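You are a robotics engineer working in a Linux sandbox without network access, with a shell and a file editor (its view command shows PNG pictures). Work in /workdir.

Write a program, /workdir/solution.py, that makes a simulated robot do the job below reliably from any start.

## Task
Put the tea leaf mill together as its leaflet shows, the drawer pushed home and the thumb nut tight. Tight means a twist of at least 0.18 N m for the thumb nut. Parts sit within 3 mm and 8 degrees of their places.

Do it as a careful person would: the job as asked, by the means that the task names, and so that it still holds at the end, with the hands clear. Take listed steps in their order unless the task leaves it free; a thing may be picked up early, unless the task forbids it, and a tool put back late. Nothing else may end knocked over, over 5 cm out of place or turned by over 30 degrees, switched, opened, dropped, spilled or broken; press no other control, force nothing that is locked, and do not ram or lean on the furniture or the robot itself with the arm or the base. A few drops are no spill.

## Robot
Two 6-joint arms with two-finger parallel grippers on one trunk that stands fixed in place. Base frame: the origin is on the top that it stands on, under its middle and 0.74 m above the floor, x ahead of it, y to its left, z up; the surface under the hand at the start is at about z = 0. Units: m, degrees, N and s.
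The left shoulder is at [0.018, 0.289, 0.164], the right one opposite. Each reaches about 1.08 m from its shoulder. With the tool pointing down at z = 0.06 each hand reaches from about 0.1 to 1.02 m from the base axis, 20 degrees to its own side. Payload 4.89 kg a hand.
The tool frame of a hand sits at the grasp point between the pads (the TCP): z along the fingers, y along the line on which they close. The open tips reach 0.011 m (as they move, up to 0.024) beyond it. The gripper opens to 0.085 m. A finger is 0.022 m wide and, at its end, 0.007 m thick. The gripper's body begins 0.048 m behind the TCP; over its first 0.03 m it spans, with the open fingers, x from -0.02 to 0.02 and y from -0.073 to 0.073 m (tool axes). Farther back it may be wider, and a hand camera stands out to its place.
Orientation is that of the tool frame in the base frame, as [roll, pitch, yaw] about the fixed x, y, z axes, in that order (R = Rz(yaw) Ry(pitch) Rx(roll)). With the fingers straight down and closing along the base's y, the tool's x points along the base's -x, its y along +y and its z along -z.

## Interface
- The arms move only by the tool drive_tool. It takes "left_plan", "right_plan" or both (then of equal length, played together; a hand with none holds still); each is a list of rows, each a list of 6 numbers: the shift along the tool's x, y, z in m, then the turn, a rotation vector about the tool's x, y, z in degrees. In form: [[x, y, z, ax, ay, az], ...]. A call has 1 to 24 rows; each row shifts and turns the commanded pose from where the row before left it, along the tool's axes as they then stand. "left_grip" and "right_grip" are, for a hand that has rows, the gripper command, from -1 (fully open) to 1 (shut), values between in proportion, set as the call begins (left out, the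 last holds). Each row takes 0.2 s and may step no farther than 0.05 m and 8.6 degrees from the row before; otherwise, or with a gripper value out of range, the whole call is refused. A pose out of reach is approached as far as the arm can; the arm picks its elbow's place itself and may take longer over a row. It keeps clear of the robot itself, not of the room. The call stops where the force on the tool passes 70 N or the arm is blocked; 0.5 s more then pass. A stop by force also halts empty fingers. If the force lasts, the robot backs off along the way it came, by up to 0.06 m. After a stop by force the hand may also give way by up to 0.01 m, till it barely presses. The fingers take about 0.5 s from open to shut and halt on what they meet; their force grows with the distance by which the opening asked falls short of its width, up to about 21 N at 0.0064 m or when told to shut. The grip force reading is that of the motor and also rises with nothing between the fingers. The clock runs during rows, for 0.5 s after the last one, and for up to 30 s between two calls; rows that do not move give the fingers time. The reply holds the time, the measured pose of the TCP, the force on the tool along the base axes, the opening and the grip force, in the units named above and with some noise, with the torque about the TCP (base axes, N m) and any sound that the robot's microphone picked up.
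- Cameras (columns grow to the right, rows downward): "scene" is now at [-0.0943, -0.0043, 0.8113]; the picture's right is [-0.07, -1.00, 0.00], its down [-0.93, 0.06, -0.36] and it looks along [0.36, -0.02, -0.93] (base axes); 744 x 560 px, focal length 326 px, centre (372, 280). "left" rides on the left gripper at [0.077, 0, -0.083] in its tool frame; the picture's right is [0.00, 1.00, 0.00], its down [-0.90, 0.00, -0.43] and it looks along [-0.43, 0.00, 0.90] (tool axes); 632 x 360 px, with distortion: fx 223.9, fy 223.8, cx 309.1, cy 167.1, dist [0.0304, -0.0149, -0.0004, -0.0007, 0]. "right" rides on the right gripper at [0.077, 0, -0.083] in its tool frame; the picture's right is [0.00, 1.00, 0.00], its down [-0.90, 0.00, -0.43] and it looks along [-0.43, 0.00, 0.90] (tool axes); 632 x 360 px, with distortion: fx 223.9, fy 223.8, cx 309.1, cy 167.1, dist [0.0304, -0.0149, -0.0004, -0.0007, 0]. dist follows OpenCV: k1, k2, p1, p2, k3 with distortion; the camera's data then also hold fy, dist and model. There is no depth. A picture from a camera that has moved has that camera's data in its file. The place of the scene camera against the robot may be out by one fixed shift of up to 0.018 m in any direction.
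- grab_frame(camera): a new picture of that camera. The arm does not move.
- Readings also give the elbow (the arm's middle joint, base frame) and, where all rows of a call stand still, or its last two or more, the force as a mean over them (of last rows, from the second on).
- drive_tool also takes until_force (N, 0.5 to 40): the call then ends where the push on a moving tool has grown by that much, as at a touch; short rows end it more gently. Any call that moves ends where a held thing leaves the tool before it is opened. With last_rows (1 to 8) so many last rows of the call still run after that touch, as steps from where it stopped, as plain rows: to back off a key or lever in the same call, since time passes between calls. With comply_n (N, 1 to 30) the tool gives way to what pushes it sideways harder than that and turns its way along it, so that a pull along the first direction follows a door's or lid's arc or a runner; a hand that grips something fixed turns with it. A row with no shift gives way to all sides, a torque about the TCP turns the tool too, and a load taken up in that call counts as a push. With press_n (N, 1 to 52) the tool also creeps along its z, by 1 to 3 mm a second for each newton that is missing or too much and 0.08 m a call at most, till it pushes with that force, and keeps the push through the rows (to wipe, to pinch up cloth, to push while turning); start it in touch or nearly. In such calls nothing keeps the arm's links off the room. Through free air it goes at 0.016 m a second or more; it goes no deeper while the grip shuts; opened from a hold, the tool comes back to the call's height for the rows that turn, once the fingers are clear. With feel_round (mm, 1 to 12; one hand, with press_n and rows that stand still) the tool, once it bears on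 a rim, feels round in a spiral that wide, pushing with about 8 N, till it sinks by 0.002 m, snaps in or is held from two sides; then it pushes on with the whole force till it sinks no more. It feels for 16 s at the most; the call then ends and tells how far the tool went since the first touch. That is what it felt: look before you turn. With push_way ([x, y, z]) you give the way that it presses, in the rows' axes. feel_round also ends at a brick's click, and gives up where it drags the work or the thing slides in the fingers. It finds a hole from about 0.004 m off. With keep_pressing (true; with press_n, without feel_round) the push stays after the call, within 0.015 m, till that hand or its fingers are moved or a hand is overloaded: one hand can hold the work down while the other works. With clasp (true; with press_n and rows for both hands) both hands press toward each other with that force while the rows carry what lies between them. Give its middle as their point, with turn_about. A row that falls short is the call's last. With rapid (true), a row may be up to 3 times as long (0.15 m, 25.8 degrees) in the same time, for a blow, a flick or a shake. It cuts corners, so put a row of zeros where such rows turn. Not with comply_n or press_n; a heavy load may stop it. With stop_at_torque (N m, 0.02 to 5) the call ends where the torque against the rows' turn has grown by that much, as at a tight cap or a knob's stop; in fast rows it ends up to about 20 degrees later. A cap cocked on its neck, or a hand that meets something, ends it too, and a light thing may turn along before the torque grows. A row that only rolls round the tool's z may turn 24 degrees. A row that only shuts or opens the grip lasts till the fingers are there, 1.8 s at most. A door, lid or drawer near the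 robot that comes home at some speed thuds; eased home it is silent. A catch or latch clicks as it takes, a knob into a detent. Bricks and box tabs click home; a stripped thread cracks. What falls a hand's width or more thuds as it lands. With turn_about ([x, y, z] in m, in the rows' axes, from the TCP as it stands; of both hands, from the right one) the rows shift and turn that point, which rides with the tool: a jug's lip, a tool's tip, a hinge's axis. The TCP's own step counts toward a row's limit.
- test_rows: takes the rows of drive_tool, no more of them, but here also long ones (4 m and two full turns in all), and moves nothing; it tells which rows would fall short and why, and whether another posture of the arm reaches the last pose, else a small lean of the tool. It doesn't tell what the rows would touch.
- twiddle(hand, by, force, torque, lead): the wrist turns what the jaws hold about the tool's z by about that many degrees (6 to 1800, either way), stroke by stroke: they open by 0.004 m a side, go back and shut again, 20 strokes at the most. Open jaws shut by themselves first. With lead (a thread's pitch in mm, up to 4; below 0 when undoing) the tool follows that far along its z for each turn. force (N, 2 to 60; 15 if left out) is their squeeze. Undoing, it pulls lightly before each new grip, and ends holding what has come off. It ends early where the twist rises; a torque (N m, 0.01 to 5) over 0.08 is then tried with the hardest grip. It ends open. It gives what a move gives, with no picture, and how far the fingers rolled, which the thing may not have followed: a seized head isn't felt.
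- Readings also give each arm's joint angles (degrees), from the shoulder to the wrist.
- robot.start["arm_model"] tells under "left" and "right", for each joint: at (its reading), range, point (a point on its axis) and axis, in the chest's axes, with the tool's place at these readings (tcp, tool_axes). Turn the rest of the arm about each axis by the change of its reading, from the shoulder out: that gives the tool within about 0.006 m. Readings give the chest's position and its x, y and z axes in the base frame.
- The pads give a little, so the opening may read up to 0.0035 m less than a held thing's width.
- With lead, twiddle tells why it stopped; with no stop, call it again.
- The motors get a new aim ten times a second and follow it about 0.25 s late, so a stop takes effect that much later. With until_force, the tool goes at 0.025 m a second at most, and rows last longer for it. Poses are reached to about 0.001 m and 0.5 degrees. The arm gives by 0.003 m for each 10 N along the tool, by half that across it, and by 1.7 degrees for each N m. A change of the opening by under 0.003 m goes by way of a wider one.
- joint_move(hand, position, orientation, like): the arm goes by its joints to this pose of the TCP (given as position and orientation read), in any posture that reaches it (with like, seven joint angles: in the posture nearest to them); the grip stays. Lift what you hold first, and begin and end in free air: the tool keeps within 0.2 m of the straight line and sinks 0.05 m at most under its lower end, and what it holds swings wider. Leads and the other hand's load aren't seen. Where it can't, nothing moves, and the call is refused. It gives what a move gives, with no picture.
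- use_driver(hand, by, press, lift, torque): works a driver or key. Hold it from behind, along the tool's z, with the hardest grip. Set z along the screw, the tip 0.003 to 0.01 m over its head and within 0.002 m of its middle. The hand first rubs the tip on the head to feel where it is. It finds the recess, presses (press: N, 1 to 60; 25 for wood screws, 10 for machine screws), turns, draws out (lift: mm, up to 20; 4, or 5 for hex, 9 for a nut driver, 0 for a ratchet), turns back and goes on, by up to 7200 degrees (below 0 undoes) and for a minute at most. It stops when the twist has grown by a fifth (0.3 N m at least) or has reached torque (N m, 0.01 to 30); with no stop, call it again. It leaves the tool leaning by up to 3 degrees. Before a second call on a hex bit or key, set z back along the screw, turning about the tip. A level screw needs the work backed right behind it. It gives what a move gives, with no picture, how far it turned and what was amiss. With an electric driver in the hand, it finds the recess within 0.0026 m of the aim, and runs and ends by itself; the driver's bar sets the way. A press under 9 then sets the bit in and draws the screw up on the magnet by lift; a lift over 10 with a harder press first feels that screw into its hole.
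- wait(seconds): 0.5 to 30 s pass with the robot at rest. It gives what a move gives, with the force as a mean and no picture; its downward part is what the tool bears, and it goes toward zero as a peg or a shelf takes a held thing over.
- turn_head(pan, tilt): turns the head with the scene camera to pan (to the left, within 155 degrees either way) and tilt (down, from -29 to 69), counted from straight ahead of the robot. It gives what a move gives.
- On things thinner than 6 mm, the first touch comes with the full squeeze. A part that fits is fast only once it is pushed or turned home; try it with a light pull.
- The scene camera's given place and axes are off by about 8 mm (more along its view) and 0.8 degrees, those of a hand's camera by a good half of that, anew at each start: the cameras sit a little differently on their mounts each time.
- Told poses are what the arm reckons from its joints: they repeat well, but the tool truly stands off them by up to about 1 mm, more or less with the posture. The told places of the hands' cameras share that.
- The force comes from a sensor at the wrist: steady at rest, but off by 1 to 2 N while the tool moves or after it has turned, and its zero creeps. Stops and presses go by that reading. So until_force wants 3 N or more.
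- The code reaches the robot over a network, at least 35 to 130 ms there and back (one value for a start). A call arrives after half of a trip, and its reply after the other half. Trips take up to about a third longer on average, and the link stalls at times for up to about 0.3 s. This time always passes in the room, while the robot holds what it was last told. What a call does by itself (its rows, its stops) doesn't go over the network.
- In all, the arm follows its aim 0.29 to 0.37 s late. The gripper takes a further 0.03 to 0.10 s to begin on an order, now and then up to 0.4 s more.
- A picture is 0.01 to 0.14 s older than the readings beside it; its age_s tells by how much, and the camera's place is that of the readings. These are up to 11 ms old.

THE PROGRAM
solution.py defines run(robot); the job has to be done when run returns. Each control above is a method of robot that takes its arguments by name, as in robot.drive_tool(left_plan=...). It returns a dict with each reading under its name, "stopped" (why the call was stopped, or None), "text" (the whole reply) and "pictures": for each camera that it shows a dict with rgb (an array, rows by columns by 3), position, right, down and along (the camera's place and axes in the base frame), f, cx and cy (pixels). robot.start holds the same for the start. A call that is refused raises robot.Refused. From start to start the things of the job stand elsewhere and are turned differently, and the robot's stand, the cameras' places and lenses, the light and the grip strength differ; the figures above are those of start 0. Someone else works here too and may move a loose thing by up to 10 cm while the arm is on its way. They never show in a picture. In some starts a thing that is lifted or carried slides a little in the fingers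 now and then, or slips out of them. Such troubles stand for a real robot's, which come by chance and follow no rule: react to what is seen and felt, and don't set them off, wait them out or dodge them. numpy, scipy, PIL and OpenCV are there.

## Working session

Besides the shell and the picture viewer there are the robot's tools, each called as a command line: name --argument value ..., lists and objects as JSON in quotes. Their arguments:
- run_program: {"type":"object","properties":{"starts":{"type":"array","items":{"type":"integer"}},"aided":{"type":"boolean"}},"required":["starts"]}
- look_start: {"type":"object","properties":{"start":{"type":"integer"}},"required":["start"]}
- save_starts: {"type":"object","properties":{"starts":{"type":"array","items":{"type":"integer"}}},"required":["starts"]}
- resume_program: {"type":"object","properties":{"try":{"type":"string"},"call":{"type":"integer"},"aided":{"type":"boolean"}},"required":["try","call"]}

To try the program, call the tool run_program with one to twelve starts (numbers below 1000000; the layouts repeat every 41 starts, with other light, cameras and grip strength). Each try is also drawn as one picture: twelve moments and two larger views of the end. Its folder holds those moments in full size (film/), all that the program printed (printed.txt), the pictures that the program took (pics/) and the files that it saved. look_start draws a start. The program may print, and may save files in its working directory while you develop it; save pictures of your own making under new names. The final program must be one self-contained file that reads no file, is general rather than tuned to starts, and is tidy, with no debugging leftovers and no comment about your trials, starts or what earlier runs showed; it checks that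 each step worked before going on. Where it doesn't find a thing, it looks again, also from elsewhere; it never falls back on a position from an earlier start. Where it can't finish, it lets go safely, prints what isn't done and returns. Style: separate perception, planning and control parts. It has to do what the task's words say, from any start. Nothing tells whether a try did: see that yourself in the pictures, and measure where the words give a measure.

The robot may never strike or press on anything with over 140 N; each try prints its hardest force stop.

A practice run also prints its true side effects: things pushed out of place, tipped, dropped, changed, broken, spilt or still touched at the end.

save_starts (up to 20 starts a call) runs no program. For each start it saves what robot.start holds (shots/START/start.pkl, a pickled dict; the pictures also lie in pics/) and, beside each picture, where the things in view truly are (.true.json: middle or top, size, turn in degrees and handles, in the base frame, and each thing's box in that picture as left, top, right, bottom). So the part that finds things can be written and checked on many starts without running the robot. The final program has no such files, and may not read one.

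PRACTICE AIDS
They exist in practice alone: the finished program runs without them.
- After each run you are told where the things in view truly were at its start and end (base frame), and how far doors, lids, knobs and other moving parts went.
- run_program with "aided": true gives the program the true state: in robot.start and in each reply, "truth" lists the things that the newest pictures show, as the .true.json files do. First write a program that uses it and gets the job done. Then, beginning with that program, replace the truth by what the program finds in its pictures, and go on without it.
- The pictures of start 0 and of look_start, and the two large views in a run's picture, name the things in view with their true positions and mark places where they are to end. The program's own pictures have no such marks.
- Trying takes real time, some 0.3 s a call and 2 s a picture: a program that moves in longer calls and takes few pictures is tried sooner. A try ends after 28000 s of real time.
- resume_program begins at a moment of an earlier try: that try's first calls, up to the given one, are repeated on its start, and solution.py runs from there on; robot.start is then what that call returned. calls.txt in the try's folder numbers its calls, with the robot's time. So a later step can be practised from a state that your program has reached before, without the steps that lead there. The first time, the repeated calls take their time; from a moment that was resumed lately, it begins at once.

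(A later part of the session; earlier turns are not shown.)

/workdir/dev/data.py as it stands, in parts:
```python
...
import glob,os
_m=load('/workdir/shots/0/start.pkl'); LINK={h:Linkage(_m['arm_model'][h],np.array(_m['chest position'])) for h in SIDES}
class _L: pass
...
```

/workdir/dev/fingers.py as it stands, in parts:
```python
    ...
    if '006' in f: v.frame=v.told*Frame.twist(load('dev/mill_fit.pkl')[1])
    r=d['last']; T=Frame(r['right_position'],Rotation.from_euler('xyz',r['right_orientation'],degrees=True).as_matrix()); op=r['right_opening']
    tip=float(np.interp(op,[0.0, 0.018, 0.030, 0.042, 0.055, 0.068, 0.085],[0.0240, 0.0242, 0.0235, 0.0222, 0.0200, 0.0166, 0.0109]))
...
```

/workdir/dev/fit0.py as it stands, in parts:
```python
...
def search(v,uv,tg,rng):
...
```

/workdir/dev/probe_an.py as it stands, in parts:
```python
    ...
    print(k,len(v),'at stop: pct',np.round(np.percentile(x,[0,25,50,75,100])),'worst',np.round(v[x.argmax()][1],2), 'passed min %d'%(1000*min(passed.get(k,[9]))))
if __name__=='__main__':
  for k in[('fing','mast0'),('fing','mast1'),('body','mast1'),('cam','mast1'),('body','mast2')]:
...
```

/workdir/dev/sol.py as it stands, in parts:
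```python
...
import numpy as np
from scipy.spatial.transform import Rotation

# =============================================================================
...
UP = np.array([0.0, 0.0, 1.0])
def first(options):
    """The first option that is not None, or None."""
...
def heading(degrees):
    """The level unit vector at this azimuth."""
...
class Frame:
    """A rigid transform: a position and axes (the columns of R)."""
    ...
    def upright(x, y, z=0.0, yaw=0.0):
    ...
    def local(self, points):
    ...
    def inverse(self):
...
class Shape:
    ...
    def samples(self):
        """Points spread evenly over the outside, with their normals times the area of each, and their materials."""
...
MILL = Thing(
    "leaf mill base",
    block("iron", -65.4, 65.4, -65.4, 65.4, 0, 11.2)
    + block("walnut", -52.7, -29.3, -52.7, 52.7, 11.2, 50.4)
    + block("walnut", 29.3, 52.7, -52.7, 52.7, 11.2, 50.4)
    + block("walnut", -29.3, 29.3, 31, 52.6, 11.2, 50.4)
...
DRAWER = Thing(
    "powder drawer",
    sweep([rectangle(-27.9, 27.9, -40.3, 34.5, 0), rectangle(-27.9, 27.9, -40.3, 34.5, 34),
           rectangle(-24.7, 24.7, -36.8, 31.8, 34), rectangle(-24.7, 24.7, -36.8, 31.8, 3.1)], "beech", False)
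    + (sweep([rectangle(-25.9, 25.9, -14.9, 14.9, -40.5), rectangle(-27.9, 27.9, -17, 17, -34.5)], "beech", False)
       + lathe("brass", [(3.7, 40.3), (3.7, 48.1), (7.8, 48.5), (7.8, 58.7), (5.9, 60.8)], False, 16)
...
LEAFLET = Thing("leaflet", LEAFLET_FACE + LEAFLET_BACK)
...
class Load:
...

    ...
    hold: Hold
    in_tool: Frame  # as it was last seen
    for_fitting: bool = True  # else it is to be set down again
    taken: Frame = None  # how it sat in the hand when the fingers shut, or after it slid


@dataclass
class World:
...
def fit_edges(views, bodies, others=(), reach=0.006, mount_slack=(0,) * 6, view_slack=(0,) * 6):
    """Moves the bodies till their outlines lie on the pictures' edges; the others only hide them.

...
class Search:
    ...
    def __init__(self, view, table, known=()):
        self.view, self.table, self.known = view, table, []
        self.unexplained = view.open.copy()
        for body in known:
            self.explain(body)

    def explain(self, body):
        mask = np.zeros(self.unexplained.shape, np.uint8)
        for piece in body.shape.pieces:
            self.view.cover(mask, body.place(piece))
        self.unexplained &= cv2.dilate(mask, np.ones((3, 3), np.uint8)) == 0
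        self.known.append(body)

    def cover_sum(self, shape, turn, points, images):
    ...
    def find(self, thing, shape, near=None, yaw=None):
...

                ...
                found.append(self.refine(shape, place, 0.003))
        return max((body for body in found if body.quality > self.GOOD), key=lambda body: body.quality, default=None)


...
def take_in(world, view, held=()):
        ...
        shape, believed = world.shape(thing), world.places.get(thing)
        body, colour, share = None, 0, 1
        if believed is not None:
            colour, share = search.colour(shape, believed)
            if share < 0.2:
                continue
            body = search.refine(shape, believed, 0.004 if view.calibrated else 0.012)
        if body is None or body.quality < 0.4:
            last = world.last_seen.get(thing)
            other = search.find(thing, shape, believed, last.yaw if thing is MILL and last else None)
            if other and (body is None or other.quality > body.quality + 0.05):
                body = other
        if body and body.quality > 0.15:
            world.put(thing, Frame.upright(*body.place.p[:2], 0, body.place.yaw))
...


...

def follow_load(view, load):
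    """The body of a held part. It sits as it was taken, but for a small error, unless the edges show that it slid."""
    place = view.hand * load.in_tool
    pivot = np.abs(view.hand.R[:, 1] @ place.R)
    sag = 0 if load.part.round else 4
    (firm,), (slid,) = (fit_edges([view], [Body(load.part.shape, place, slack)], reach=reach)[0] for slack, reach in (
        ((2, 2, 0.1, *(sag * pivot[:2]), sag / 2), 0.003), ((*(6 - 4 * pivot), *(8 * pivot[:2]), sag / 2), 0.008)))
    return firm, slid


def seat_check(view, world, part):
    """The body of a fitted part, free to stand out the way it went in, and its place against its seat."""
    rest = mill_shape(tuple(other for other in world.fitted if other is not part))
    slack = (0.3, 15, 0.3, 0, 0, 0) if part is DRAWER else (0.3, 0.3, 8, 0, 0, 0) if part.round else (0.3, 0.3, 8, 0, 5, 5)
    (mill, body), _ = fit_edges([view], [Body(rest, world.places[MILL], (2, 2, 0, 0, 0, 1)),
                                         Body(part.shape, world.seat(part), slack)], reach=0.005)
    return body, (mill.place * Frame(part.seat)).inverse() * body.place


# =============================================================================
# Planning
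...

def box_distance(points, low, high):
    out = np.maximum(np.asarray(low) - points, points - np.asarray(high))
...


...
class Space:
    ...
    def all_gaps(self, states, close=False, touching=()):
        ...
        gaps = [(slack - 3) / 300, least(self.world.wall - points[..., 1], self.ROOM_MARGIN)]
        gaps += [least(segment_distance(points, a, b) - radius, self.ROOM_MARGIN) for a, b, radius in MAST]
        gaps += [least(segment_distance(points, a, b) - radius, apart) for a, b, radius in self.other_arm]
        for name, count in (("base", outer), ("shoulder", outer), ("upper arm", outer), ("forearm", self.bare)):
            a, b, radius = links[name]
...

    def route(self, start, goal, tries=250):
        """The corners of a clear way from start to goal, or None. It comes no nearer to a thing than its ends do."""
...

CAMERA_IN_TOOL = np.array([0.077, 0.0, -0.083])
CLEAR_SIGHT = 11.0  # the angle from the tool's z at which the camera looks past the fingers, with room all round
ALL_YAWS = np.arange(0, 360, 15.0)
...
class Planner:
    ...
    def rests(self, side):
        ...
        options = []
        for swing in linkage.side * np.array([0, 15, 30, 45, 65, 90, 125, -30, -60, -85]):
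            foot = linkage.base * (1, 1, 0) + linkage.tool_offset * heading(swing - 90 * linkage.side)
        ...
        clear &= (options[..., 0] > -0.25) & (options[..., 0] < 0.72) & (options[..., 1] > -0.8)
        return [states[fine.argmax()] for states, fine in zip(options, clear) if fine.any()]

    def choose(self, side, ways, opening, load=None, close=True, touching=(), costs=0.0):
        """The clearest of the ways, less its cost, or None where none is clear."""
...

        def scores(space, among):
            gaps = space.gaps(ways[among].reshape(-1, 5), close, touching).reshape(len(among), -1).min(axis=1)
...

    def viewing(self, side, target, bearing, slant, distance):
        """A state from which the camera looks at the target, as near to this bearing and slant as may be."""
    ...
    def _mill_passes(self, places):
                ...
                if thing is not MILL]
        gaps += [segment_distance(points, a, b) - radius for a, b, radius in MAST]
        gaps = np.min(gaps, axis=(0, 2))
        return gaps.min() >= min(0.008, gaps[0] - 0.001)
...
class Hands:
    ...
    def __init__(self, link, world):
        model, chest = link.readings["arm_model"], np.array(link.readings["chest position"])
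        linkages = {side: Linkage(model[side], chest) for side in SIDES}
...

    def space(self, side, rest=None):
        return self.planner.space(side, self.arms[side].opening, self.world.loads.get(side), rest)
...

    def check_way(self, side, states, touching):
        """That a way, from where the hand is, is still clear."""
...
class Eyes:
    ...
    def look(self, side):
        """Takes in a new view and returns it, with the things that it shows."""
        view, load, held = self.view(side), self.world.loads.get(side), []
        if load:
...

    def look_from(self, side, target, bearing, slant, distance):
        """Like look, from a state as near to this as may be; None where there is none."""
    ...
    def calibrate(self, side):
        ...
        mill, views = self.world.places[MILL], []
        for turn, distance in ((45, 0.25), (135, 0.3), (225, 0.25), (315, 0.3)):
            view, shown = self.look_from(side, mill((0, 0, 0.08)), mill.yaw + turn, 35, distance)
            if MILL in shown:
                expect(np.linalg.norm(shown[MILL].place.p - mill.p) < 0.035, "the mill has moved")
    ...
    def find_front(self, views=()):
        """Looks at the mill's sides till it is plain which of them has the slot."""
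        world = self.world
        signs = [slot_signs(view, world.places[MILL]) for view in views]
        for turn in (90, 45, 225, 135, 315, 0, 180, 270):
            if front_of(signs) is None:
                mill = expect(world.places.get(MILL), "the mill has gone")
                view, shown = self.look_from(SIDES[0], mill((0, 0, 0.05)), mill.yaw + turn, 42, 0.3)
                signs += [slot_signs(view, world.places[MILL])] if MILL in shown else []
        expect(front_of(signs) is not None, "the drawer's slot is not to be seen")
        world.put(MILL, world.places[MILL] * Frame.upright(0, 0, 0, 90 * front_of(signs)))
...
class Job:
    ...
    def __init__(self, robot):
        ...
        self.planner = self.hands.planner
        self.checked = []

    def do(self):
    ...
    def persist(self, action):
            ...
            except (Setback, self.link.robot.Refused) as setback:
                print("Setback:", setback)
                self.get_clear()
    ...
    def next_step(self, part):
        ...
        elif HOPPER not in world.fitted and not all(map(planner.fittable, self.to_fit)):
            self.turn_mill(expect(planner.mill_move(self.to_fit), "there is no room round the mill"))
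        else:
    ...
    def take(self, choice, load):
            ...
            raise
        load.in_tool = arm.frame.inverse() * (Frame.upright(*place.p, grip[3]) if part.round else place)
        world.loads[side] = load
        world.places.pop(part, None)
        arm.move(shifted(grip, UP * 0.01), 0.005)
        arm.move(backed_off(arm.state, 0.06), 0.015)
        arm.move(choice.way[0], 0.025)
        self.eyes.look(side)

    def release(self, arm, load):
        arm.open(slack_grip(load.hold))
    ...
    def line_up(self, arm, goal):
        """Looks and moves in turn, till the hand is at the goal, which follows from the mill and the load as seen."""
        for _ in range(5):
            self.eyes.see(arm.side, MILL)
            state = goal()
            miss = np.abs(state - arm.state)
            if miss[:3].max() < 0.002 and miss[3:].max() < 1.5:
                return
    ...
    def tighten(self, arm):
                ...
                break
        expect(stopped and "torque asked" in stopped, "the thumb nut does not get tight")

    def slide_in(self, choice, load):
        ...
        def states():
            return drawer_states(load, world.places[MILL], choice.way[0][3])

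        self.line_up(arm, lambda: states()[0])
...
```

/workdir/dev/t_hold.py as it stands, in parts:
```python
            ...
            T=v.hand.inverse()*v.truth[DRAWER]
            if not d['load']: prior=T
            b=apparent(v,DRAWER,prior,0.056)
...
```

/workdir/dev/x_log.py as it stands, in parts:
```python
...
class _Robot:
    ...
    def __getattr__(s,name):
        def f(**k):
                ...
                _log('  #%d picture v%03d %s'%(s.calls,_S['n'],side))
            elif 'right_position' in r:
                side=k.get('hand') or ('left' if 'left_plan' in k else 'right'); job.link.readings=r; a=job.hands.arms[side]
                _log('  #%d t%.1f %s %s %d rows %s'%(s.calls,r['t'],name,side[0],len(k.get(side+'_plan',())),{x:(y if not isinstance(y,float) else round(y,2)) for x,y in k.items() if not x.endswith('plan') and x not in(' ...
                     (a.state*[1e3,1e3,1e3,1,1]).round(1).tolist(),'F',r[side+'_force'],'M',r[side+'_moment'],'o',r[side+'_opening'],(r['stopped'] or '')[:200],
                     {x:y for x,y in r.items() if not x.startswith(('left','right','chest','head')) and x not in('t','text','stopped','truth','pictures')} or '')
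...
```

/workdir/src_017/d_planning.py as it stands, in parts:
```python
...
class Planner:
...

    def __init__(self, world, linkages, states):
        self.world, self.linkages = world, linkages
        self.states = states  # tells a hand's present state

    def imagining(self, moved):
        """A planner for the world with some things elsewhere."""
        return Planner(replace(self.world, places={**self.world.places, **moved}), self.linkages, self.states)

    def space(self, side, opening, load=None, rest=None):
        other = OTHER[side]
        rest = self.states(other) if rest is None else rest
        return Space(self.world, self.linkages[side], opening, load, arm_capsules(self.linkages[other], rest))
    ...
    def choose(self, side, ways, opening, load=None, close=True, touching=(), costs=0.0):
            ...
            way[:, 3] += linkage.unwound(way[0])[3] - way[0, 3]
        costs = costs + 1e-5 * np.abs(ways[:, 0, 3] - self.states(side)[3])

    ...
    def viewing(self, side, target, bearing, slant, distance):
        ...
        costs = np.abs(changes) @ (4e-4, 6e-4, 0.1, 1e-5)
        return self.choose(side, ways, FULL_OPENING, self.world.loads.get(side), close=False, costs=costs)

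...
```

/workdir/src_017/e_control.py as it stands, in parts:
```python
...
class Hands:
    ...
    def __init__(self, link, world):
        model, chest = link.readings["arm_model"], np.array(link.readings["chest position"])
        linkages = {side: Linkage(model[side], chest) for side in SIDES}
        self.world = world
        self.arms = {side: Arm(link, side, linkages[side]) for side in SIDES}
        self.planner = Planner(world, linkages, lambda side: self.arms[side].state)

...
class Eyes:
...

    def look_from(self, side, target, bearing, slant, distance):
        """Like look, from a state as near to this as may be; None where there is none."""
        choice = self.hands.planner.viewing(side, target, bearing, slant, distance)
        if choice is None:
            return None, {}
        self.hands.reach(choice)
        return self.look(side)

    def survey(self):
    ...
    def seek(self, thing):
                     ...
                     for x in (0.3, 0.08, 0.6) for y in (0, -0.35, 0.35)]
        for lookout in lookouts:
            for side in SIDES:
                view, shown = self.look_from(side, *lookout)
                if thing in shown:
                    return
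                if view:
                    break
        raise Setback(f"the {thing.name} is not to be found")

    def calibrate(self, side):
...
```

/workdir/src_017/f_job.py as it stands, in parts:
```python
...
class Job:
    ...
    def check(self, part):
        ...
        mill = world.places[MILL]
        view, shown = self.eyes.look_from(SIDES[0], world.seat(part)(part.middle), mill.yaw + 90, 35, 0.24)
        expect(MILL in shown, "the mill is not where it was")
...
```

```bash
cd /workdir; sed -i "s/if not d\['load'\]: prior=T/if not d['load'] or d['step']=='take': prior=T/" dev/t_hold.py; python3 dev/t_hold.py | cut -c1-130
```

```text
start0/v013.pkl take down z67 s0.87 app-true [-1.6 -0.6  1.8 -0.3 -0.   0.4] tilt 0 true-prior [0. 0. 0.]
start0/v014.pkl take held z140 s0.79 app-true [-1.1  0.1  1.9 -1.  -0.   0.7] tilt 0 true-prior [0. 0. 0.]
start0/v015.pkl slide_in held z225 s0.81 app-true [-1.7 -1.2  1.9  0.8  0.   0.7] tilt 0 true-prior [0.5 0.1 0.6]
start0/v017.pkl slide_in held z224 s0.81 app-true [-2.4 -1.8  2.3  0.6  0.1  0.8] tilt 0 true-prior [0.8 0.7 0.2]
start0/v019.pkl slide_in held z225 s0.80 app-true [-1.9 -1.8  2.   0.8 -0.   0.7] tilt 0 true-prior [0.7 1.  0.5]
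start0/v021.pkl slide_in held z226 s0.81 app-true [-1.7 -1.7  1.9  0.1 -0.1  0.8] tilt 1 true-prior [0.6 0.7 0.3]
start0/v023.pkl slide_in held z225 s0.82 app-true [-2.4 -1.6  2.4  0.3 -0.4  0.6] tilt 1 true-prior [ 0.9  0.6 -0.6]
start0/v025.pkl slide_in held z226 s0.82 app-true [-2.  -1.5  1.9  0.  -0.1  0.6] tilt 0 true-prior [ 0.7  0.7 -0.1]
start0/v027.pkl slide_in held z225 s0.83 app-true [-1.9 -1.2  2.1  0.2 -0.1  0.8] tilt 0 true-prior [0.4 0.4 0.1]
start0/v029.pkl slide_in held z225 s0.84 app-true [-1.8 -1.9  2.5  0.8 -0.1  0.8] tilt 0 true-prior [ 0.7  1.  -0.5]
start0/v031.pkl slide_in held z225 s0.82 app-true [-1.8 -1.   2.5  1.   0.   0.8] tilt 0 true-prior [ 0.5  0.5 -0.6]
start17/v015.pkl take down z72 s0.94 app-true [ 0.7 -0.5  1.5 -0.1 -0.   0.4] tilt 0 true-prior [0. 0. 0.]
start17/v016.pkl take held z225 s0.91 app-true [ 0.7 -0.9  2.6 -0.7 -0.  -0.2] tilt 0 true-prior [0. 0. 0.]
start17/v017.pkl slide_in held z223 s0.87 app-true [ 1.1 -0.9  2.4 -1.1 -0.2 -0.1] tilt 0 true-prior [-0.3 -0.5  0.6]
start17/v018.pkl slide_in held z45 s0.86 app-true [ 0.9 -0.9  2.3  1.1  0.   0.3] tilt 0 true-prior [0.1 0.  0.2]
start17/v019.pkl slide_in held z45 s0.83 app-true [ 0.3 -1.   3.6 -1.8  0.  -0.1] tilt 1 true-prior [ 0.  -0.3 -0.9]
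start17/v020.pkl slide_in held z225 s0.87 app-true [ 0.7 -1.5  3.5 -1.7 -0.3 -0.1] tilt 1 true-prior [-0.1  0.1 -0.8]
start17/v021.pkl slide_in held z45 s0.86 app-true [ 0.  -1.1  2.3 -0.4  0.2  0.5] tilt 0 true-prior [ 0.7  0.1 -0.1]
start17/v022.pkl slide_in held z44 s0.85 app-true [ 0.4 -1.5  2.9 -1.1 -0.1 -0.1] tilt 1 true-prior [ 0.4  0.1 -0. ]
start17/v023.pkl slide_in held z225 s0.86 app-true [ 0.7 -1.6  3.3 -2.3 -0.1 -0.1] tilt 2 true-prior [ 0.1  0.1 -0.5]
start17/v024.pkl slide_in held z44 s0.86 app-true [ 0.9 -0.9  2.3 -0.6  0.2  0. ] tilt 0 true-prior [-0.3 -0.5  0.5]
start17/v025.pkl slide_in held z46 s0.85 app-true [ 0.4 -1.6  2.7 -1.7  0.2 -0.1] tilt 1 true-prior [ 0.4  0.1 -0. ]
start17/v026.pkl slide_in held z225 s0.83 app-true [ 1.2 -1.9  3.7 -2.  -0.5 -0. ] tilt 1 true-prior [-0.4  0.3 -1.1]
start17/v027.pkl slide_in held z44 s0.83 app-true [ 0.6 -1.   2.5 -0.9 -0.3  0.5] tilt 1 true-prior [ 0.1 -0.4  0.4]
start17/v028.pkl slide_in held z46 s0.83 app-true [ 0.9 -2.   3.6 -2.2 -0.3 -0.1] tilt 2 true-prior [ 0.   0.7 -0.8]
start17/v029.pkl slide_in held z225 s0.85 app-true [ 0.5 -2.1  3.1 -1.7 -0.   0.5] tilt 1 true-prior [ 0.4  0.8 -0.3]
start17/v030.pkl slide_in held z44 s0.86 app-true [ 0.7 -0.7  2.4 -0.6 -0.   0.1] tilt 0 true-prior [-0.  -0.7  0.2]
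start17/v031.pkl slide_in held z45 s0.84 app-true [ 0.2 -1.9  2.4 -1.4  0.1  0. ] tilt 1 true-prior [0.2 0.5 0.2]
start25/v010.pkl take down z61 s0.83 app-true [-0.9  0.9  1.3 -0.2 -0.   0.3] tilt 0 true-prior [0. 0. 0.]
start25/v011.pkl take held z225 s0.78 app-true [-0.7  0.8  0.8 -0.3  0.  -0.4] tilt 0 true-prior [0. 0. 0.]
```

```bash
cd /workdir; python3 - <<'E'
p='src/a_geometry.py'; s=open(p).read()
s=s.replace("from scipy.spatial.transform import Rotation\n","from scipy.sparse.csgraph import dijkstra\nfrom scipy.spatial.transform import Rotation\n")
open(p,'w').write(s)

p='src/b_parts.py'; s=open(p).read()
s=s.replace('''    in_tool: Frame  # as it was last seen
    for_fitting: bool = True  # else it is to be set down again
    taken: Frame = None  # how it sat in the hand when the fingers shut, or after it slid
''','''    in_tool: Frame
    for_fitting: bool = True  # else it is to be set down again
    taken: Frame = None  # how it sat in the hand when the fingers shut
    looked: Frame = None  # and how it then seemed to sit, to the camera
''')
open(p,'w').write(s)

p='src/c_perception.py'; s=open(p).read()
s=s.replace('''    def explain(self, body):
        mask = np.zeros(self.unexplained.shape, np.uint8)
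        for piece in body.shape.pieces:
            self.view.cover(mask, body.place(piece))
        self.unexplained &= cv2.dilate(mask, np.ones((3, 3), np.uint8)) == 0
        self.known.append(body)
''','''    def silhouette(self, body, grown):
        mask = np.zeros(self.unexplained.shape, np.uint8)
        for piece in body.shape.pieces:
            self.view.cover(mask, body.place(piece))
        return cv2.dilate(mask, np.ones((2 * grown + 1,) * 2, np.uint8)) > 0

    def on_table(self, body):
        """Whether the table shows round a body."""
        band = self.silhouette(body, 8) & ~self.silhouette(body, 2) & self.unexplained
        return np.sum(self.view.colours[1][band] < 0.05) > 0.3 * band.sum()
''')
s=s.replace('''        self.view, self.table, self.known = view, table, []
        self.unexplained = view.open.copy()
        for body in known:
            self.explain(body)
''','''        self.view, self.table, self.known = view, table, known
        self.unexplained = view.open.copy()
        for body in known:
            self.unexplained &= ~self.silhouette(body, 1)
''')
s=s.replace('''        return max((body for body in found if body.quality > self.GOOD), key=lambda body: body.quality, default=None)''',
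'''        return max((body for body in found if body.quality > self.GOOD and self.on_table(body)),
                   key=lambda body: body.quality, default=None)''')
s=s.replace('''        body, colour, share = None, 0, 1
        if believed is not None:
            colour, share = search.colour(shape, believed)
            if share < 0.2:
                continue
            body = search.refine(shape, believed, 0.004 if view.calibrated else 0.012)
        if body is None or body.quality < 0.4:
            last = world.last_seen.get(thing)
            other = search.find(thing, shape, believed, last.yaw if thing is MILL and last else None)
            if other and (body is None or other.quality > body.quality + 0.05):
                body = other
''','''        colour, share = (0, 0) if believed is None else search.colour(shape, believed)
        body = search.refine(shape, believed, 0.004 if view.calibrated else 0.012) if share > 0.2 else None
        if body is None or body.quality < 0.4:
            last = world.last_seen.get(thing)
            other = search.find(thing, shape, believed, last.yaw if thing is MILL and last else None)
            if other and other.quality > (body.quality + 0.05 if body else 0.5 if believed else 0):
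                body = other
''')
old=s[s.index('def follow_load'):s.index('def seat_check')]
new='''def follow_load(view, load):
    """The body of a held part, which may have slid down or swung between the pads; the load is brought up to date.

    Only the change since the first view counts, so the errors of the camera and of the shape drop out.
    """
    place = view.hand * (load.looked or load.in_tool)
    pivot = np.abs(view.hand.R[:, 1] @ place.R)
    slack = (*(3 - 2 * pivot), *(4 * pivot[:2]), 0 if load.part.round else 1)
    bodies = [fit_edges([view], [Body(load.part.shape, Frame(-UP * slide) * place, slack)], reach=0.004)[0][0]
              for slide in ((0, 0.005, 0.01) if load.looked else (0,))]
    body = max(bodies, key=lambda body: body.support + 0.06 * (body is bodies[0]))
    seen = view.hand.inverse() * body.place
    if not load.looked:
        load.taken, load.looked = load.in_tool, seen
    elif body.support > 0.45:
        load.in_tool = seen * load.looked.inverse() * load.taken
    return body


'''
s=s.replace(old,new)
open(p,'w').write(s)

p='src/d_planning.py'; s=open(p).read()
old=s[s.index('    def route(self'):s.index('CAMERA_IN_TOOL =')]
new='''    def route(self, start, goal):
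        """The corners of a clear way from start to goal, or None. Only by its ends is it as near to things as they are."""
        ends = np.array([start, goal])
        end_gaps = self.all_gaps(ends)

        def free(states):
            away = np.linalg.norm((states[:, None] - ends)[..., :2], axis=2)
            bars = (end_gaps + 0.25 * np.maximum(away - 0.06, 0)[..., None]).min(axis=1)
            return (self.all_gaps(states) >= np.minimum(bars, 0) - 0.001).all(axis=1)

        def clear(a, b):
            return free(between(a, b)).all()

        if self.gaps(goal, close=True, touching=(MILL, *STEPS))[0] < -0.004:
            return None
        if clear(start, goal):
            return [goal]
        stops = np.vstack([ends, *(some[free(some)][:50] for some in self._stops(start, goal))])
        apart = stops[:, None] - stops
        costs = (np.linalg.norm(apart[..., :3], axis=2) + np.linalg.norm(apart[..., 3:], axis=2) / 400) ** 1.5 + 0.03
        passed = set()
        for _ in range(150):
            before = dijkstra(costs, indices=1, return_predecessors=True)[1]
            path = [0]
            while before[path[-1]] >= 0:
                path.append(before[path[-1]])
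            for leg in set(zip(path, path[1:])) - passed:
                if clear(*stops[list(leg)]):
                    passed.add(leg)
                else:
                    costs[leg] = costs[leg[::-1]] = np.inf
            if passed.issuperset(zip(path, path[1:])):
                return self._shorten(stops[path], clear) if len(path) > 1 else None
        return None

    @staticmethod
    def _stops(start, goal):
        """Some lots of states that a way might go by."""
        random = np.random.default_rng(0)
        yield np.array([np.r_[end[:2], max(end[2], z), end[3], tilt]
                        for end in (start, goal) for z in (0, 0.25, 0.32) for tilt in (end[4], 0)])
        for end in (start, goal):
            yield end + random.normal(0, (0.07, 0.07, 0.05, 25, 12), (150, 5))
        low, high = sorted((start[3], goal[3]))
        for reach in (0.3, 0.6):
            yield random.uniform((0.15, -reach, 0.22, low - 25, 0), (0.2 + reach, reach, 0.2 + reach / 2, high + 25, 0), (150, 5))

    @staticmethod
    def _shorten(way, clear):
        corners, at = [], 0
        while at < len(way) - 1:
            at = next((k for k in range(len(way) - 1, at + 1, -1) if clear(way[at], way[k])), at + 1)
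            corners.append(way[at])
        return corners


'''
s=s.replace(old,new)
s=s.replace('''def box_distance(''','''def capsule_distances(points, capsules):
    """From each of the points to each of the capsules (end, end, radius), along a new last axis."""
    a, b, radii = map(np.array, zip(*capsules))
    span = np.sum((b - a) ** 2, axis=1)
    along = points @ (b - a).T - np.sum(a * (b - a), axis=1)
    share = np.clip(along / span, 0, 1)
    square = np.sum(points**2, axis=-1, keepdims=True) - 2 * points @ a.T + np.sum(a**2, axis=1)
    return np.sqrt(np.abs(square + share * (share * span - 2 * along))) - radii


def box_distance(''')
s=s.replace('''        gaps += [least(segment_distance(points, a, b) - radius, self.ROOM_MARGIN) for a, b, radius in MAST]
        gaps += [least(segment_distance(points, a, b) - radius, apart) for a, b, radius in self.other_arm]
''','''        gaps.append(least(capsule_distances(points, MAST).min(axis=2), self.ROOM_MARGIN))
        if self.other_arm:
            gaps.append(least(capsule_distances(points, self.other_arm).min(axis=2), apart))
''')
s=s.replace('''        gaps += [segment_distance(points, a, b) - radius for a, b, radius in MAST]
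        gaps = np.min(gaps, axis=(0, 2))''','''        gaps = np.min([*gaps, capsule_distances(points, MAST).min(axis=2)], axis=(0, 2))''')
s=s.replace("CLEAR_SIGHT = 11.0","CLEAR_SIGHT = 19.0")
old=s[s.index('        def scores(space, among):'):s.index('    def viewing(self')]
new='''        def gaps(space):
            return space.gaps(ways.reshape(-1, 5), close, touching).reshape(len(ways), -1).min(axis=1)

        alone = gaps(Space(self.world, linkage, opening, load))
        ways, alone, costs = ways[alone >= 0], alone[alone >= 0], costs[alone >= 0]
        hope = np.max(np.minimum(alone, self.ENOUGH) - costs, initial=-np.inf)
        best, tries = None, 4
        for count, rest in enumerate([self.states(other), *self.rests(other)] if len(ways) else ()):
            bother = 0.005 + 0.0005 * count if count else 0.0
            bar = best.score if best else -np.inf
            if hope - bother <= bar or not tries:
                break
            space = self.space(side, opening, load, rest)
            together = gaps(space)
            scores = np.where(together >= 0, np.minimum(alone, np.minimum(together + 0.008, self.ENOUGH)) - costs, -np.inf)
            if scores.max() - bother > bar:
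                way, home = ways[scores.argmax()], self.home(side, [rest])
                if home is not None and space.route(home, way[0]):
                    best = Choice(side, way, rest, scores.max() - bother)
                else:
                    tries -= 1
        return best

'''
s=s.replace(old,new)
s=s.replace('''    def choose(self, side, ways''','''    def home(self, side, other_states):
        """The first of a hand's rests that leaves room for the other arm in all of these states."""
        rests = self.rests(side)
        gaps = np.min([self.space(side, FULL_OPENING, None, state).gaps(rests) for state in other_states], axis=0)
        return first(rest for rest, gap in zip(rests, gaps) if gap >= 0.01)

    def moves(self, choice, openings):
        """The legs (side, corners) that bring the idle hand to its rest and the other to the chosen way, or None."""
        side, other = choice.side, OTHER[choice.side]
        go, rest = (side, choice.way[0]), (other, choice.rest)
        passing = between(self.states(other), choice.rest, 0.08, 20)
        homes = [(side, self.home(side, states)) for states in ([choice.rest], passing)]
        homes += [(side, state) for state in self.rests(side)[3:6]]
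        for plan in ([rest, go], *([home, rest, go] for home in homes if home[1] is not None)):
            states, legs = {hand: self.states(hand) for hand in SIDES}, []
            for hand, goal in plan:
                if np.abs((goal - states[hand]) * (300, 300, 300, 1, 1)).max() > 1.5 or goal is go[1]:
                    space = self.space(hand, openings[hand], self.world.loads.get(hand), states[OTHER[hand]])
                    legs.append((hand, space.route(states[hand], goal)))
                    states[hand] = goal
                    if not legs[-1][1]:
                        break
            else:
                return legs
        return None

    def choose(self, side, ways''')
s=s.replace('''        return [states[fine.argmax()] for states, fine in zip(options, clear) if fine.any()]''','''        return np.array([states[fine.argmax()] for states, fine in zip(options, clear) if fine.any()])''')
s=s.replace("[0, 15, 30, 45, 65, 90, 125, -30, -60, -85]","[0, 15, 30, 45, 65, 90, 125, -30, -60]")
open(p,'w').write(s)

p='src/e_control.py'; s=open(p).read()
old=s[s.index('    def space(self, side, rest=None):'):s.index('    def check_way')]
new='''    def space(self, side):
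        return self.planner.space(side, self.arms[side].opening, self.world.loads.get(side))

    def follow(self, side, corners):
        for corner in corners:
            self.arms[side].move(corner, 0.025 if side in self.world.loads else 0.04)

    def travel(self, side, goal):
        """Goes to the state by a clear way; tells whether there was one."""
        corners = self.space(side).route(self.arms[side].state, self.arms[side].linkage.unwound(goal))
        self.follow(side, corners or ())
        return bool(corners)

    def reach(self, choice):
        """Clears the other arm away and goes to the first state of the chosen way. Returns the arm."""
        openings = {side: arm.opening for side, arm in self.arms.items()}
        for side, corners in expect(self.planner.moves(choice, openings), "there is no clear way"):
            self.follow(side, corners)
        return self.arms[choice.side]

'''
s=s.replace(old,new)
old=s[s.index('        view, load, held = self.view(side)'):s.index('    def look_from')]
new='''        view, load = self.view(side), self.world.loads.get(side)
        return view, take_in(self.world, view, [follow_load(view, load)] if load else [])

    def see(self, side, thing, within=0.012, may_hide=False):
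        """Looks for a thing that should be in view, and insists that it is still much where it was."""
        before = self.world.places[thing]
        _, shown = self.look(side)
        if thing not in shown and not may_hide:
            self.world.places.pop(thing, None)
        change = before.inverse() * expect(self.world.places.get(thing), f"the {thing.name} is not where it was")
        expect(np.linalg.norm(change.p[:2]) < within and (thing.round or abs(change.yaw) < 6), f"the {thing.name} has moved")

'''
s=s.replace(old,new)
s=s.replace('''        for turn, distance in ((45, 0.25), (135, 0.3), (225, 0.25), (315, 0.3)):
            view, shown = self.look_from(side, mill((0, 0, 0.08)), mill.yaw + turn, 35, distance)
''','''        bearing = mill.yaw % 90 - 45
        for turn, slant, distance in ((0, 0, 0.27), (90, 50, 0.3), (0, -25, 0.28), (-90, 50, 0.3)):
            view, shown = self.look_from(side, mill((0, 0, 0.08)), bearing + turn, slant, distance)
''')
s=s.replace('''            if front_of(signs) is None:
                mill = expect(world.places.get(MILL), "the mill has gone")
                view, shown = self.look_from(SIDES[0], mill((0, 0, 0.05)), mill.yaw + turn, 42, 0.3)
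                signs += [slot_signs(view, world.places[MILL])] if MILL in shown else []
''','''            if front_of(signs) is not None:
                break
            mill = expect(world.places.get(MILL), "the mill has gone")
            view, shown = self.look_from(SIDES[0], mill((0, 0, 0.06)), mill.yaw + turn, 48, 0.32)
            signs += [slot_signs(view, world.places[MILL])] if MILL in shown else []
''')
open(p,'w').write(s)

p='src/f_job.py'; s=open(p).read()
s=s.replace('''        load.in_tool = arm.frame.inverse() * (Frame.upright(*place.p, grip[3]) if part.round else place)
        world.loads[side] = load
        world.places.pop(part, None)
''','''        stood, centred = arm.frame.inverse() * place, tool_frame(grip).inverse() * place
        load.in_tool = Frame((stood.p[0], centred.p[1], stood.p[2]), centred.R)
        world.loads[side] = load
        world.places.pop(part, None)
        self.eyes.look(side)
''')
s=s.replace('''        arm.move(choice.way[0], 0.025)
        self.eyes.look(side)

    def release''','''        arm.move(choice.way[0], 0.025)

    def release''')
s=s.replace('''        for _ in range(5):
            self.eyes.see(arm.side, MILL)
''','''        for count in range(5):
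            self.eyes.see(arm.side, MILL, may_hide=not count)
''')
s=s.replace("if miss[:3].max() < 0.002 and miss[3:].max() < 1.5:","if count and miss[:3].max() < 0.002 and miss[3:].max() < 1.5:")
s=s.replace('''            return drawer_states(load, world.places[MILL], choice.way[0][3])
''','''            return drawer_states(load, world.places[MILL], choice.way[0][3], play)
''')
s=s.replace('''        world = self.world
        arm = self.hands.reach(choice)

        def states():''','''        world, play = self.world, next(self.plays)
        arm = self.hands.reach(choice)

        def states():''')
s=s.replace('''        self.checked = []
''','''        self.plays = itertools.cycle((0.0018, 0.004, -0.0005))  # how high over the slot's floor each try holds the drawer
''')
open(p,'w').write(s)
E
cat > dev/mock.py <<'E'
"""Kinematic mock: runs Job with perfect perception, to test the planning."""
import sol
from truth import *
import sys,time,traceback
class Refused(Exception): pass
class Robot:
    Refused=Refused
    def __init__(s,n,seed):
        d=load(f'/workdir/shots/{n}/start.pkl'); s.r={k:v for k,v in d.items() if k!='pictures'}; s.start=s.r; s.T=true_world(shot_things(n)).places; s.wall=EDGES[n]+0.02; s.t=0; s.calls=0
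        s.rng=np.random.default_rng(seed*100+n); s.seed=seed; s.held=None; s.ev=[]
        for t in SEARCH_ORDER:
            if t not in s.T: s.T[t]=Frame.upright(0.4,-0.4); s.ev.append('made-up '+t.name)
    def shove(s,t):
        for _ in range(200):
            P=s.T[t]; Q=Frame.upright(*(P.p+heading(s.rng.uniform(0,360))*s.rng.uniform(.05,.1)),P.yaw+s.rng.uniform(-15,15)); pts=Q(t.shape.vertices)
            if min(thing_distance(o,p.local(pts)).min() for o,p in s.T.items() if o is not t)>0.02 and pts[:,0].min()>0.06 and pts[:,1].max()<s.wall-.06 and min(np.linalg.norm((pts-(0.018,y,0))[:,:2],axis=1).min() for y in(-.289,.289))>.1: s.T[t]=Q; s.ev.append('shove '+t.name.split()[-1]); return
    def frame(s,h): return Frame(s.r[h+'_position'],Rotation.from_euler('xyz',s.r[h+'_orientation'],degrees=True).as_matrix())
    def drive_tool(s,**k):
        h='left' if 'left_plan' in k else 'right'; F=s.frame(h); s.calls+=1
        for row in k[h+'_plan']:
            assert np.linalg.norm(row[:3])<=.05 and np.linalg.norm(row[3:])<=8.6,row
            F=F*Frame(row[:3],Rotation.from_rotvec(row[3:],degrees=True).as_matrix())
        s.t+=.7+.2*len(k[h+'_plan']); s.r=dict(s.r); s.r[h+'_position']=F.p; s.r[h+'_orientation']=Rotation.from_matrix(F.R).as_euler('xyz',degrees=True); s.r['stopped']=None
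        if s.held and s.held[0]==h: s.T[s.held[1]]=F*s.held[2]
        if h+'_grip' in k:
            g=k[h+'_grip']; s.r[h+'_opening']=float(np.interp(-g,[-1,-.6,-.3,0,.3,.6,1],[0.0,0.0177,0.0297,0.0423,0.0552,0.0683,0.085]))
            if g==1 and s.want: t,w=s.want; s.want=None; s.held=(h,t,F.inverse()*s.T[t]); s.r[h+'_opening']=w
            elif g<1 and s.held:
                t=s.held[1]; s.held=None; s.T[t]=Frame.upright(*s.T[t].p[:2],0,s.T[t].yaw)
        return s.r
    def twiddle(s,**k): return {**s.r,'stopped':'torque asked'}
class V:
    def __init__(s,frame): s.frame=frame
    def table_bounds(s): return np.array([[-.09,-.55],[.73,R.wall-.02]])
def _view(self,side): return V(self.hands.arms[side].frame*Frame(CAMERA_IN_TOOL,np.array([[0,1,0],[-.9,0,-.43],[-.43,0,.9]]).T))
def _take_in(world,view,held=()):
    shown={}
    def inview(t,P): q=view.frame.local(P(t.middle*(1,1,.5))); return q[2]>0 and abs(q[0]/q[2])<1.3 and abs(q[1]/q[2])<.8
    for t in filter(world.loose,SEARCH_ORDER):
        if inview(t,R.T[t]): world.put(t,R.T[t]); shown[t]=Body(t.shape,R.T[t])
        elif t in world.places and inview(t,world.places[t]): del world.places[t]
    return shown
sol.Eyes.view=_view; sol.take_in=_take_in; sol.follow_load=lambda v,l:None; sol.calibrate=lambda w,v:Frame(); sol.slot_signs=lambda v,m:0; sol.front_of=lambda s:0
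sol.find_leaflet=lambda v:R.T[LEAFLET]; sol.seat_check=lambda v,w,p:(Body(p.shape,w.seat(p),support=1,points=100,colour=1,share=1),Frame())
sol.print=lambda *a:R.ev.append('!'+' '.join(map(str,a)).replace('Setback: ',''))
def wrapm(cls,name,f):
    g=getattr(cls,name)
    def h(self,*a,**k): f(self,*a,**k); return g(self,*a,**k)
    setattr(cls,name,h)
def _take(self,c,l):
    R.want=(l.part,l.hold.width)
    if R.seed and l.part is R.when: R.when=None; R.shove(R.what)
    if c.side=='left' or not l.for_fitting or c.way[0][2]<.2 or c.rest[3]*LINKS[OTHER[c.side]].side<-10: R.ev.append('%s:%s%s%s%s'%(l.part.name.split()[-1],c.side[0],'' if l.for_fitting else ' relay',' low' if c.way[0][2]<.2 else '',' rest%d'%c.rest[3] if c.rest[3]*LINKS[OTHER[c.side]].side<-10 else ''))
def _turn(self,c): R.want=(MILL,.01); R.ev.append('turn %s %d'%(c.side[0],c.way[-1][3]-c.way[0][3]))
wrapm(Job,'take',_take); wrapm(Job,'turn_mill',_turn)
wrapm(Eyes,'seek',lambda s,t:R.ev.append('seek '+t.name.split()[-1]))
_m=load('/workdir/shots/0/start.pkl'); LINKS={h:Linkage(_m['arm_model'][h],np.array(_m['chest position'])) for h in SIDES}
def one(n,seed):
    global R
    R=Robot(n,seed); R.want=None; R.when=STEPS[R.rng.integers(7)] if R.rng.random()<.5 else DRAWER; R.what=MILL if R.rng.random()<.6 else R.when; t0=time.time()
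    try: sol.run(R)
    except Exception: R.ev.append(traceback.format_exc()[-900:])
    print(n,'t%.0f c%d cpu%.0f'%(R.t,R.calls,time.time()-t0),' | '.join(k if len(g)==1 else '%s x%d'%(k,len(g)) for k,g in((k,list(g)) for k,g in itertools.groupby(R.ev))),flush=True)
if __name__=='__main__':
    seed=int(sys.argv[1])
    for n in (range(sys.argv[2]=='odd',40,2) if sys.argv[2] in('odd','even') else map(int,sys.argv[2:])): one(n,seed)
E
python3 dev/build.py; OMP_NUM_THREADS=1 timeout 250 python3 dev/mock.py 0 0 17 25
```

```text
0 t334 c154 cpu4 drawer:r low rest-30 | cone:r rest-30 | ring:r rest-30 | hopper:r rest-30 | lid:r rest-30 | crank:r rest-30
17 t317 c146 cpu2 
25 t340 c106 cpu3 drawer:r relay | !the leaf mill base is not where it was | seek base | !the leaf mill base is not where it was | seek base | !the leaf mill base is not where it was | seek base | !the leaf mill base is not where it was | seek base | !the leaf mill base is not where it was | seek base | !the leaf mill base is not where it was | seek base | !the leaf mill base is not where it was | seek base | !the leaf mill base is not where it was | seek base | !the leaf mill base is not where it was | seek base | !the leaf mill base is not where it was | !Not done: powder drawer, burr cone, burr ring, copper hopper, hopper lid, mill crank, thumb nut
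```

```bash
cd /workdir; python3 - <<'E'
p='dev/mock.py'; s=open(p).read()
s=s.replace("q=view.frame.local(P(t.middle*(1,1,.5))); return q[2]>0 and abs(q[0]/q[2])<1.3 and abs(q[1]/q[2])<.8","q=view.frame.local(P(t.shape.samples[0])); return np.mean((q[:,2]>0)&(abs(q[:,0]/q[:,2])<1.3)&(abs(q[:,1]/q[:,2]-.06)<.8))>.3")
s=s.replace("c.rest[3]*LINKS[OTHER[c.side]].side<-10: R.ev","c.rest[3]*LINKS[OTHER[c.side]].side<-10 and abs(c.rest-self.hands.arms[OTHER[c.side]].state).max()>.01: R.ev")
open(p,'w').write(s)
E
export OMP_NUM_THREADS=1; (timeout 550 python3 dev/mock.py 0 even > o0.txt &  timeout 550 python3 dev/mock.py 0 odd > o1.txt; wait); cat o0.txt o1.txt | sort -n | cut -c1-330
```

```text
0 t334 c154 cpu4 drawer:r low rest-30
1 t369 c159 cpu4 nut:l low rest30
2 t360 c163 cpu3 turn r -25 | drawer:r low rest-30
3 t356 c154 cpu3 drawer:l
4 t377 c173 cpu5 cone:r rest-30 | crank:r relay
5 t334 c148 cpu2 drawer:r low
6 t459 c196 cpu6 turn r 25 | drawer:l relay | drawer:l | nut:r relay
7 t367 c161 cpu3 made-up hopper lid | made-up thumb nut | turn r -25 | ring:r rest-30
8 t321 c147 cpu2 
9 t413 c179 cpu4 drawer:r low rest-30 | cone:r low rest-30 | nut:r relay
10 t420 c185 cpu5 drawer:r relay | lid:r relay | crank:l
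11 t359 c157 cpu3 crank:l low
12 t372 c166 cpu4 nut:r relay
13 t340 c157 cpu3 turn r -50
14 t447 c186 cpu5 made-up copper hopper | turn r -25 | drawer:r relay | crank:l low | nut:l
15 t366 c164 cpu6 drawer:r relay
16 t382 c164 cpu3 turn r 50 | drawer:l
17 t317 c146 cpu3 
18 t389 c174 cpu4 made-up copper hopper | turn r 25 | drawer:r relay low
19 t388 c169 cpu5 turn r -25 | lid:l low rest30
20 t354 c155 cpu4 drawer:l
21 t344 c154 cpu3 made-up thumb nut | turn r -25
22 t396 c179 cpu7 turn r -25 | drawer:l relay | ring:r low
23 t366 c165 cpu4 crank:r relay
24 t390 c169 cpu4 turn r 50 | drawer:l
25 t350 c160 cpu4 drawer:r relay
26 t361 c154 cpu3 
27 t364 c162 cpu4 nut:r relay
28 t386 c170 cpu6 turn r 50 | nut:l low rest30
29 t365 c158 cpu3 made-up hopper lid | nut:l
30 t346 c155 cpu4 crank:l
31 t404 c169 cpu4 turn r -25 | ring:l | crank:l | nut:l
32 t330 c148 cpu5 cone:r rest-30
33 t385 c170 cpu7 turn r 25 | nut:l low rest30 | !there is no clear way x10 | !Not done: thumb nut
34 t379 c168 cpu5 crank:l low rest30 | nut:r relay
35 t397 c173 cpu5 turn r 25 | crank:l low
36 t401 c180 cpu6 cone:r rest-30 | crank:r relay rest-29 | nut:r relay rest-29
37 t369 c158 cpu5 ring:l
38 t339 c155 cpu3 turn r -50
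39 t365 c169 cpu4 turn r 25 | nut:r relay
```

```bash
cd /workdir; cat > dev/m_dbg.py <<'E'
from mock import *
import mock
mv=Planner.moves
def moves(self,c,o):
    r=mv(self,c,o)
    if r is None:
        f=lambda s:(s*[1e3,1e3,1e3,1,1]).round(0)
        print('FAIL',c.side,'from',f(self.states(c.side)),'to',f(c.way[0]),'other',f(self.states(OTHER[c.side])),'rest',f(c.rest),'loads',[l.part.name for l in self.world.loads.values()],'wall',self.world.wall)
        print({t.name:(p.p[:2]*1e3).round(0) for t,p in self.world.places.items()})
        for h in SIDES: print(h,'rests\n',f(self.rests(h)))
        sp=self.space(c.side,o[c.side],self.world.loads.get(c.side)); print((sp.all_gaps([self.states(c.side),c.way[0]])*1e3).round(0)); sys.exit()
    return r
Planner.moves=moves
one(int(sys.argv[2]),int(sys.argv[1]))
E
python3 dev/m_dbg.py 0 33
```

```text
FAIL right from [530.   6. 450.  30.   0.] to [ 432. -134.  251.    7.  -54.] other [ 317. -148.  225.  -53.    0.] rest [ 317. -148.  225.  -53.    0.] loads [] wall 0.52
{'leaflet': array([ 503., -129.]), 'leaf mill base': array([ 317., -148.])}
right rests
 [[ 680. -286.  450.   -0.    0.]
 [ 693. -451.  450.  -15.    0.]
 [ 664. -614.  450.  -30.    0.]
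 [ 593. -764.  450.  -45.    0.]
 [ 384. -798.  500.  -65.    0.]
 [ 194. -760.  450.  -90.    0.]
 [ -25. -775.  450. -125.    0.]
 [ 530.    6.  450.   30.    0.]
 [ 254.  184.  450.   60.    0.]]
left rests
 [[ 680.  286.  450.    0.    0.]
 [ 530.   -6.  450.  -30.    0.]
 [ 254. -184.  450.  -60.    0.]]
[[129. 442. 184.  27. 538. 539. 249.  52. 237. 138. 219. 399. 383. 384. 351. 338. 304. 329.]
 [157. 570. 170.  -8. 347. 328. 216.  55.  40.  32.  98. 165. 137. 138. 105.  92.  83.  87.]]
```

```bash
cd /workdir; python3 - <<'E'
p='src/d_planning.py'; s=open(p).read()
s=s.replace('''    def __init__(self, world, linkages, states):
        self.world, self.linkages = world, linkages
        self.states = states  # tells a hand's present state
''','''    def __init__(self, world, arms):
        self.world = world
        self.arms = arms  # by side: they tell their present state and opening
        self.linkages = {side: arm.linkage for side, arm in arms.items()}
''')
s=s.replace("**moved}), self.linkages, self.states)","**moved}), self.arms)")
s=s.replace("rest = self.states(other) if rest is None else rest","rest = self.arms[other].state if rest is None else rest")
s=s.replace("def moves(self, choice, openings):","def moves(self, choice):")
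s=s.replace("between(self.states(other), choice.rest","between(self.arms[other].state, choice.rest")
s=s.replace("{hand: self.states(hand) for hand in SIDES}","{hand: arm.state for hand, arm in self.arms.items()}")
s=s.replace("self.space(hand, openings[hand], self.world","self.space(hand, self.arms[hand].opening, self.world")
s=s.replace("- self.states(side)[3])","- self.arms[side].state[3])")
s=s.replace('''        best, tries = None, 4
        for count, rest in enumerate([self.states(other), *self.rests(other)] if len(ways) else ()):
''','''        best, tries, idle = None, 4, self.arms[other].state
        rests = [idle] * bool(idle[2] > 0.4 or other in self.world.loads) + list(self.rests(other))
        for count, rest in enumerate(rests if len(ways) else ()):
''')
s=s.replace("return self.choose(side, ways, FULL_OPENING, self.world.loads.get(side), close=False, costs=costs)","return self.choose(side, ways, self.arms[side].opening, self.world.loads.get(side), close=False, costs=costs)")
open(p,'w').write(s)
p='src/e_control.py'; s=open(p).read()
s=s.replace("Planner(world, linkages, lambda side: self.arms[side].state)","Planner(world, self.arms)")
s=s.replace('''        openings = {side: arm.opening for side, arm in self.arms.items()}
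        for side, corners in expect(self.planner.moves(choice, openings),''','''        for side, corners in expect(self.planner.moves(choice),''')
s=s.replace('''        linkages = {side: Linkage(model[side], chest) for side in SIDES}
''','').replace("Arm(link, side, linkages[side])","Arm(link, side, Linkage(model[side], chest))")
s=s.replace('''    def look_from(self, side, target, bearing, slant, distance):
        """Like look, from a state as near to this as may be; None where there is none."""
        choice = self.hands.planner.viewing(side, target, bearing, slant, distance)
        if choice is None:
            return None, {}
        self.hands.reach(choice)
        return self.look(side)
''','''    def look_from(self, target, bearing, slant, distance, sides=None):
        """Like look, from a state as near to this as may be; if possible with the hand that is at work."""
        arms = self.hands.arms
        sides = sides or sorted(SIDES, key=lambda side: (not self.mounts[side], arms[side].state[2] > 0.4))
        choice = first(self.hands.planner.viewing(side, target, bearing, slant, distance) for side in sides)
        if choice is None:
            return None, {}
        self.hands.reach(choice)
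        return self.look(choice.side)
''')
s=s.replace('''        for lookout in lookouts:
            for side in SIDES:
                view, shown = self.look_from(side, *lookout)
                if thing in shown:
                    return
                if view:
                    break
        raise Setback(f"the {thing.name} is not to be found")
''','''        expect(any(thing in self.look_from(*lookout)[1] for lookout in lookouts), f"the {thing.name} is not to be found")
''')
s=s.replace("self.look_from(side, mill((0, 0, 0.08)), bearing + turn, slant, distance)","self.look_from(mill((0, 0, 0.08)), bearing + turn, slant, distance, [side])")
s=s.replace("self.look_from(SIDES[0], mill((0, 0, 0.06))","self.look_from(mill((0, 0, 0.06))")
open(p,'w').write(s)
p='src/f_job.py'; s=open(p).read()
s=s.replace("self.eyes.look_from(SIDES[0], world.seat","self.eyes.look_from(world.seat")
open(p,'w').write(s)
p='dev/m_dbg.py'; s=open(p).read()
s=s.replace("def moves(self,c,o):\n    r=mv(self,c,o)","def moves(self,c):\n    r=mv(self,c); self.states=lambda h:self.arms[h].state; o={h:a.opening for h,a in self.arms.items()}")
open(p,'w').write(s)
E
python3 dev/build.py; export OMP_NUM_THREADS=1; (for k in 0 1 2; do timeout 180 python3 dev/mock.py $k even | sed "s/^/s$k /"; done > o0.txt &  for k in 0 1 2; do timeout 180 python3 dev/mock.py $k odd | sed "s/^/s$k /"; done > o1.txt; wait); cat o0.txt o1.txt | wc -l;  cat o0.txt o1.txt | grep -E "Not done|Trace|cpu[2-9][0-9]|no clear|cannot|no room" | cut -c1-330
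```

```text
117
s1 22 t434 c192 cpu21 turn r -25 | shove base | drawer:l relay | seek base | turn r -25 | !the powder drawer gets no nearer to its seat
s1 28 t424 c190 cpu44 turn r 50 | shove base | turn r 25 | nut:l low rest30
s2 28 t457 c206 cpu48 turn r 50 | shove base | turn r 25 | crank:r relay | nut:l low rest30
s2 36 t450 c200 cpu40 shove base | turn r -25 | cone:r rest-30 | crank:l low rest30 | nut:r relay
s1 11 t310 c135 cpu5 shove base | crank:l low | !the thumb nut cannot be reached x10 | !Not done: thumb nut
s1 21 t409 c181 cpu31 made-up thumb nut | turn r -25 | shove base | turn r -25 | drawer:r low
s2 3 t418 c179 cpu26 shove base | drawer:l | turn r 25 | drawer:l
s2 19 t482 c209 cpu37 turn r -25 | shove base | turn r -25 | lid:l low rest30 | nut:r relay
s2 33 t424 c191 cpu39 turn r 25 | shove base | turn r 50 | nut:l low rest30
```

```bash
cd /workdir; for k in 0 1 2; do echo -n "s$k missing: "; for n in $(seq 0 39); do grep -qh "^s$k $n " o0.txt o1.txt || echo -n "$n "; done; echo; done; cat o0.txt o1.txt | grep "!" | grep -v "has moved\|not where it was" | cut -c1-200; cat > dev/m_dbg2.py <<'E'
from mock import *
import mock
rl=Planner.relay
def relay(self,part):
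    r=rl(self,part)
    if r is None:
        print({t.name:(p.p[:2]*1e3).round(0).tolist()+[round(p.yaw)] for t,p in self.world.places.items()},self.world.wall)
        for h in SIDES: print(h,'fit grasps',len(list(self.grasps(h,part,True))),'spare',len(list(self.grasps(h,part,False))))
        print('fittable',self.fittable(part),'spots',len(self.free_spots(part))); sys.exit()
    return r
Planner.relay=relay
one(int(sys.argv[2]),int(sys.argv[1]))
E
python3 dev/m_dbg2.py 1 11
```

```text
s0 missing: 
s1 missing: 34 36 38 
s2 missing: 
s1 22 t434 c192 cpu21 turn r -25 | shove base | drawer:l relay | seek base | turn r -25 | !the powder drawer gets no nearer to its seat
s1 11 t310 c135 cpu5 shove base | crank:l low | !the thumb nut cannot be reached x10 | !Not done: thumb nut
s1 17 t369 c168 cpu3 shove base | !something is in the way | drawer:r relay
{'leaflet': [501.0, -26.0, -1], 'leaf mill base': [298.0, -104.0, 140], 'thumb nut': [230.0, -63.0, 81]} 0.605
right fit grasps 0 spare 0
left fit grasps 0 spare 0
fittable True spots 25
```

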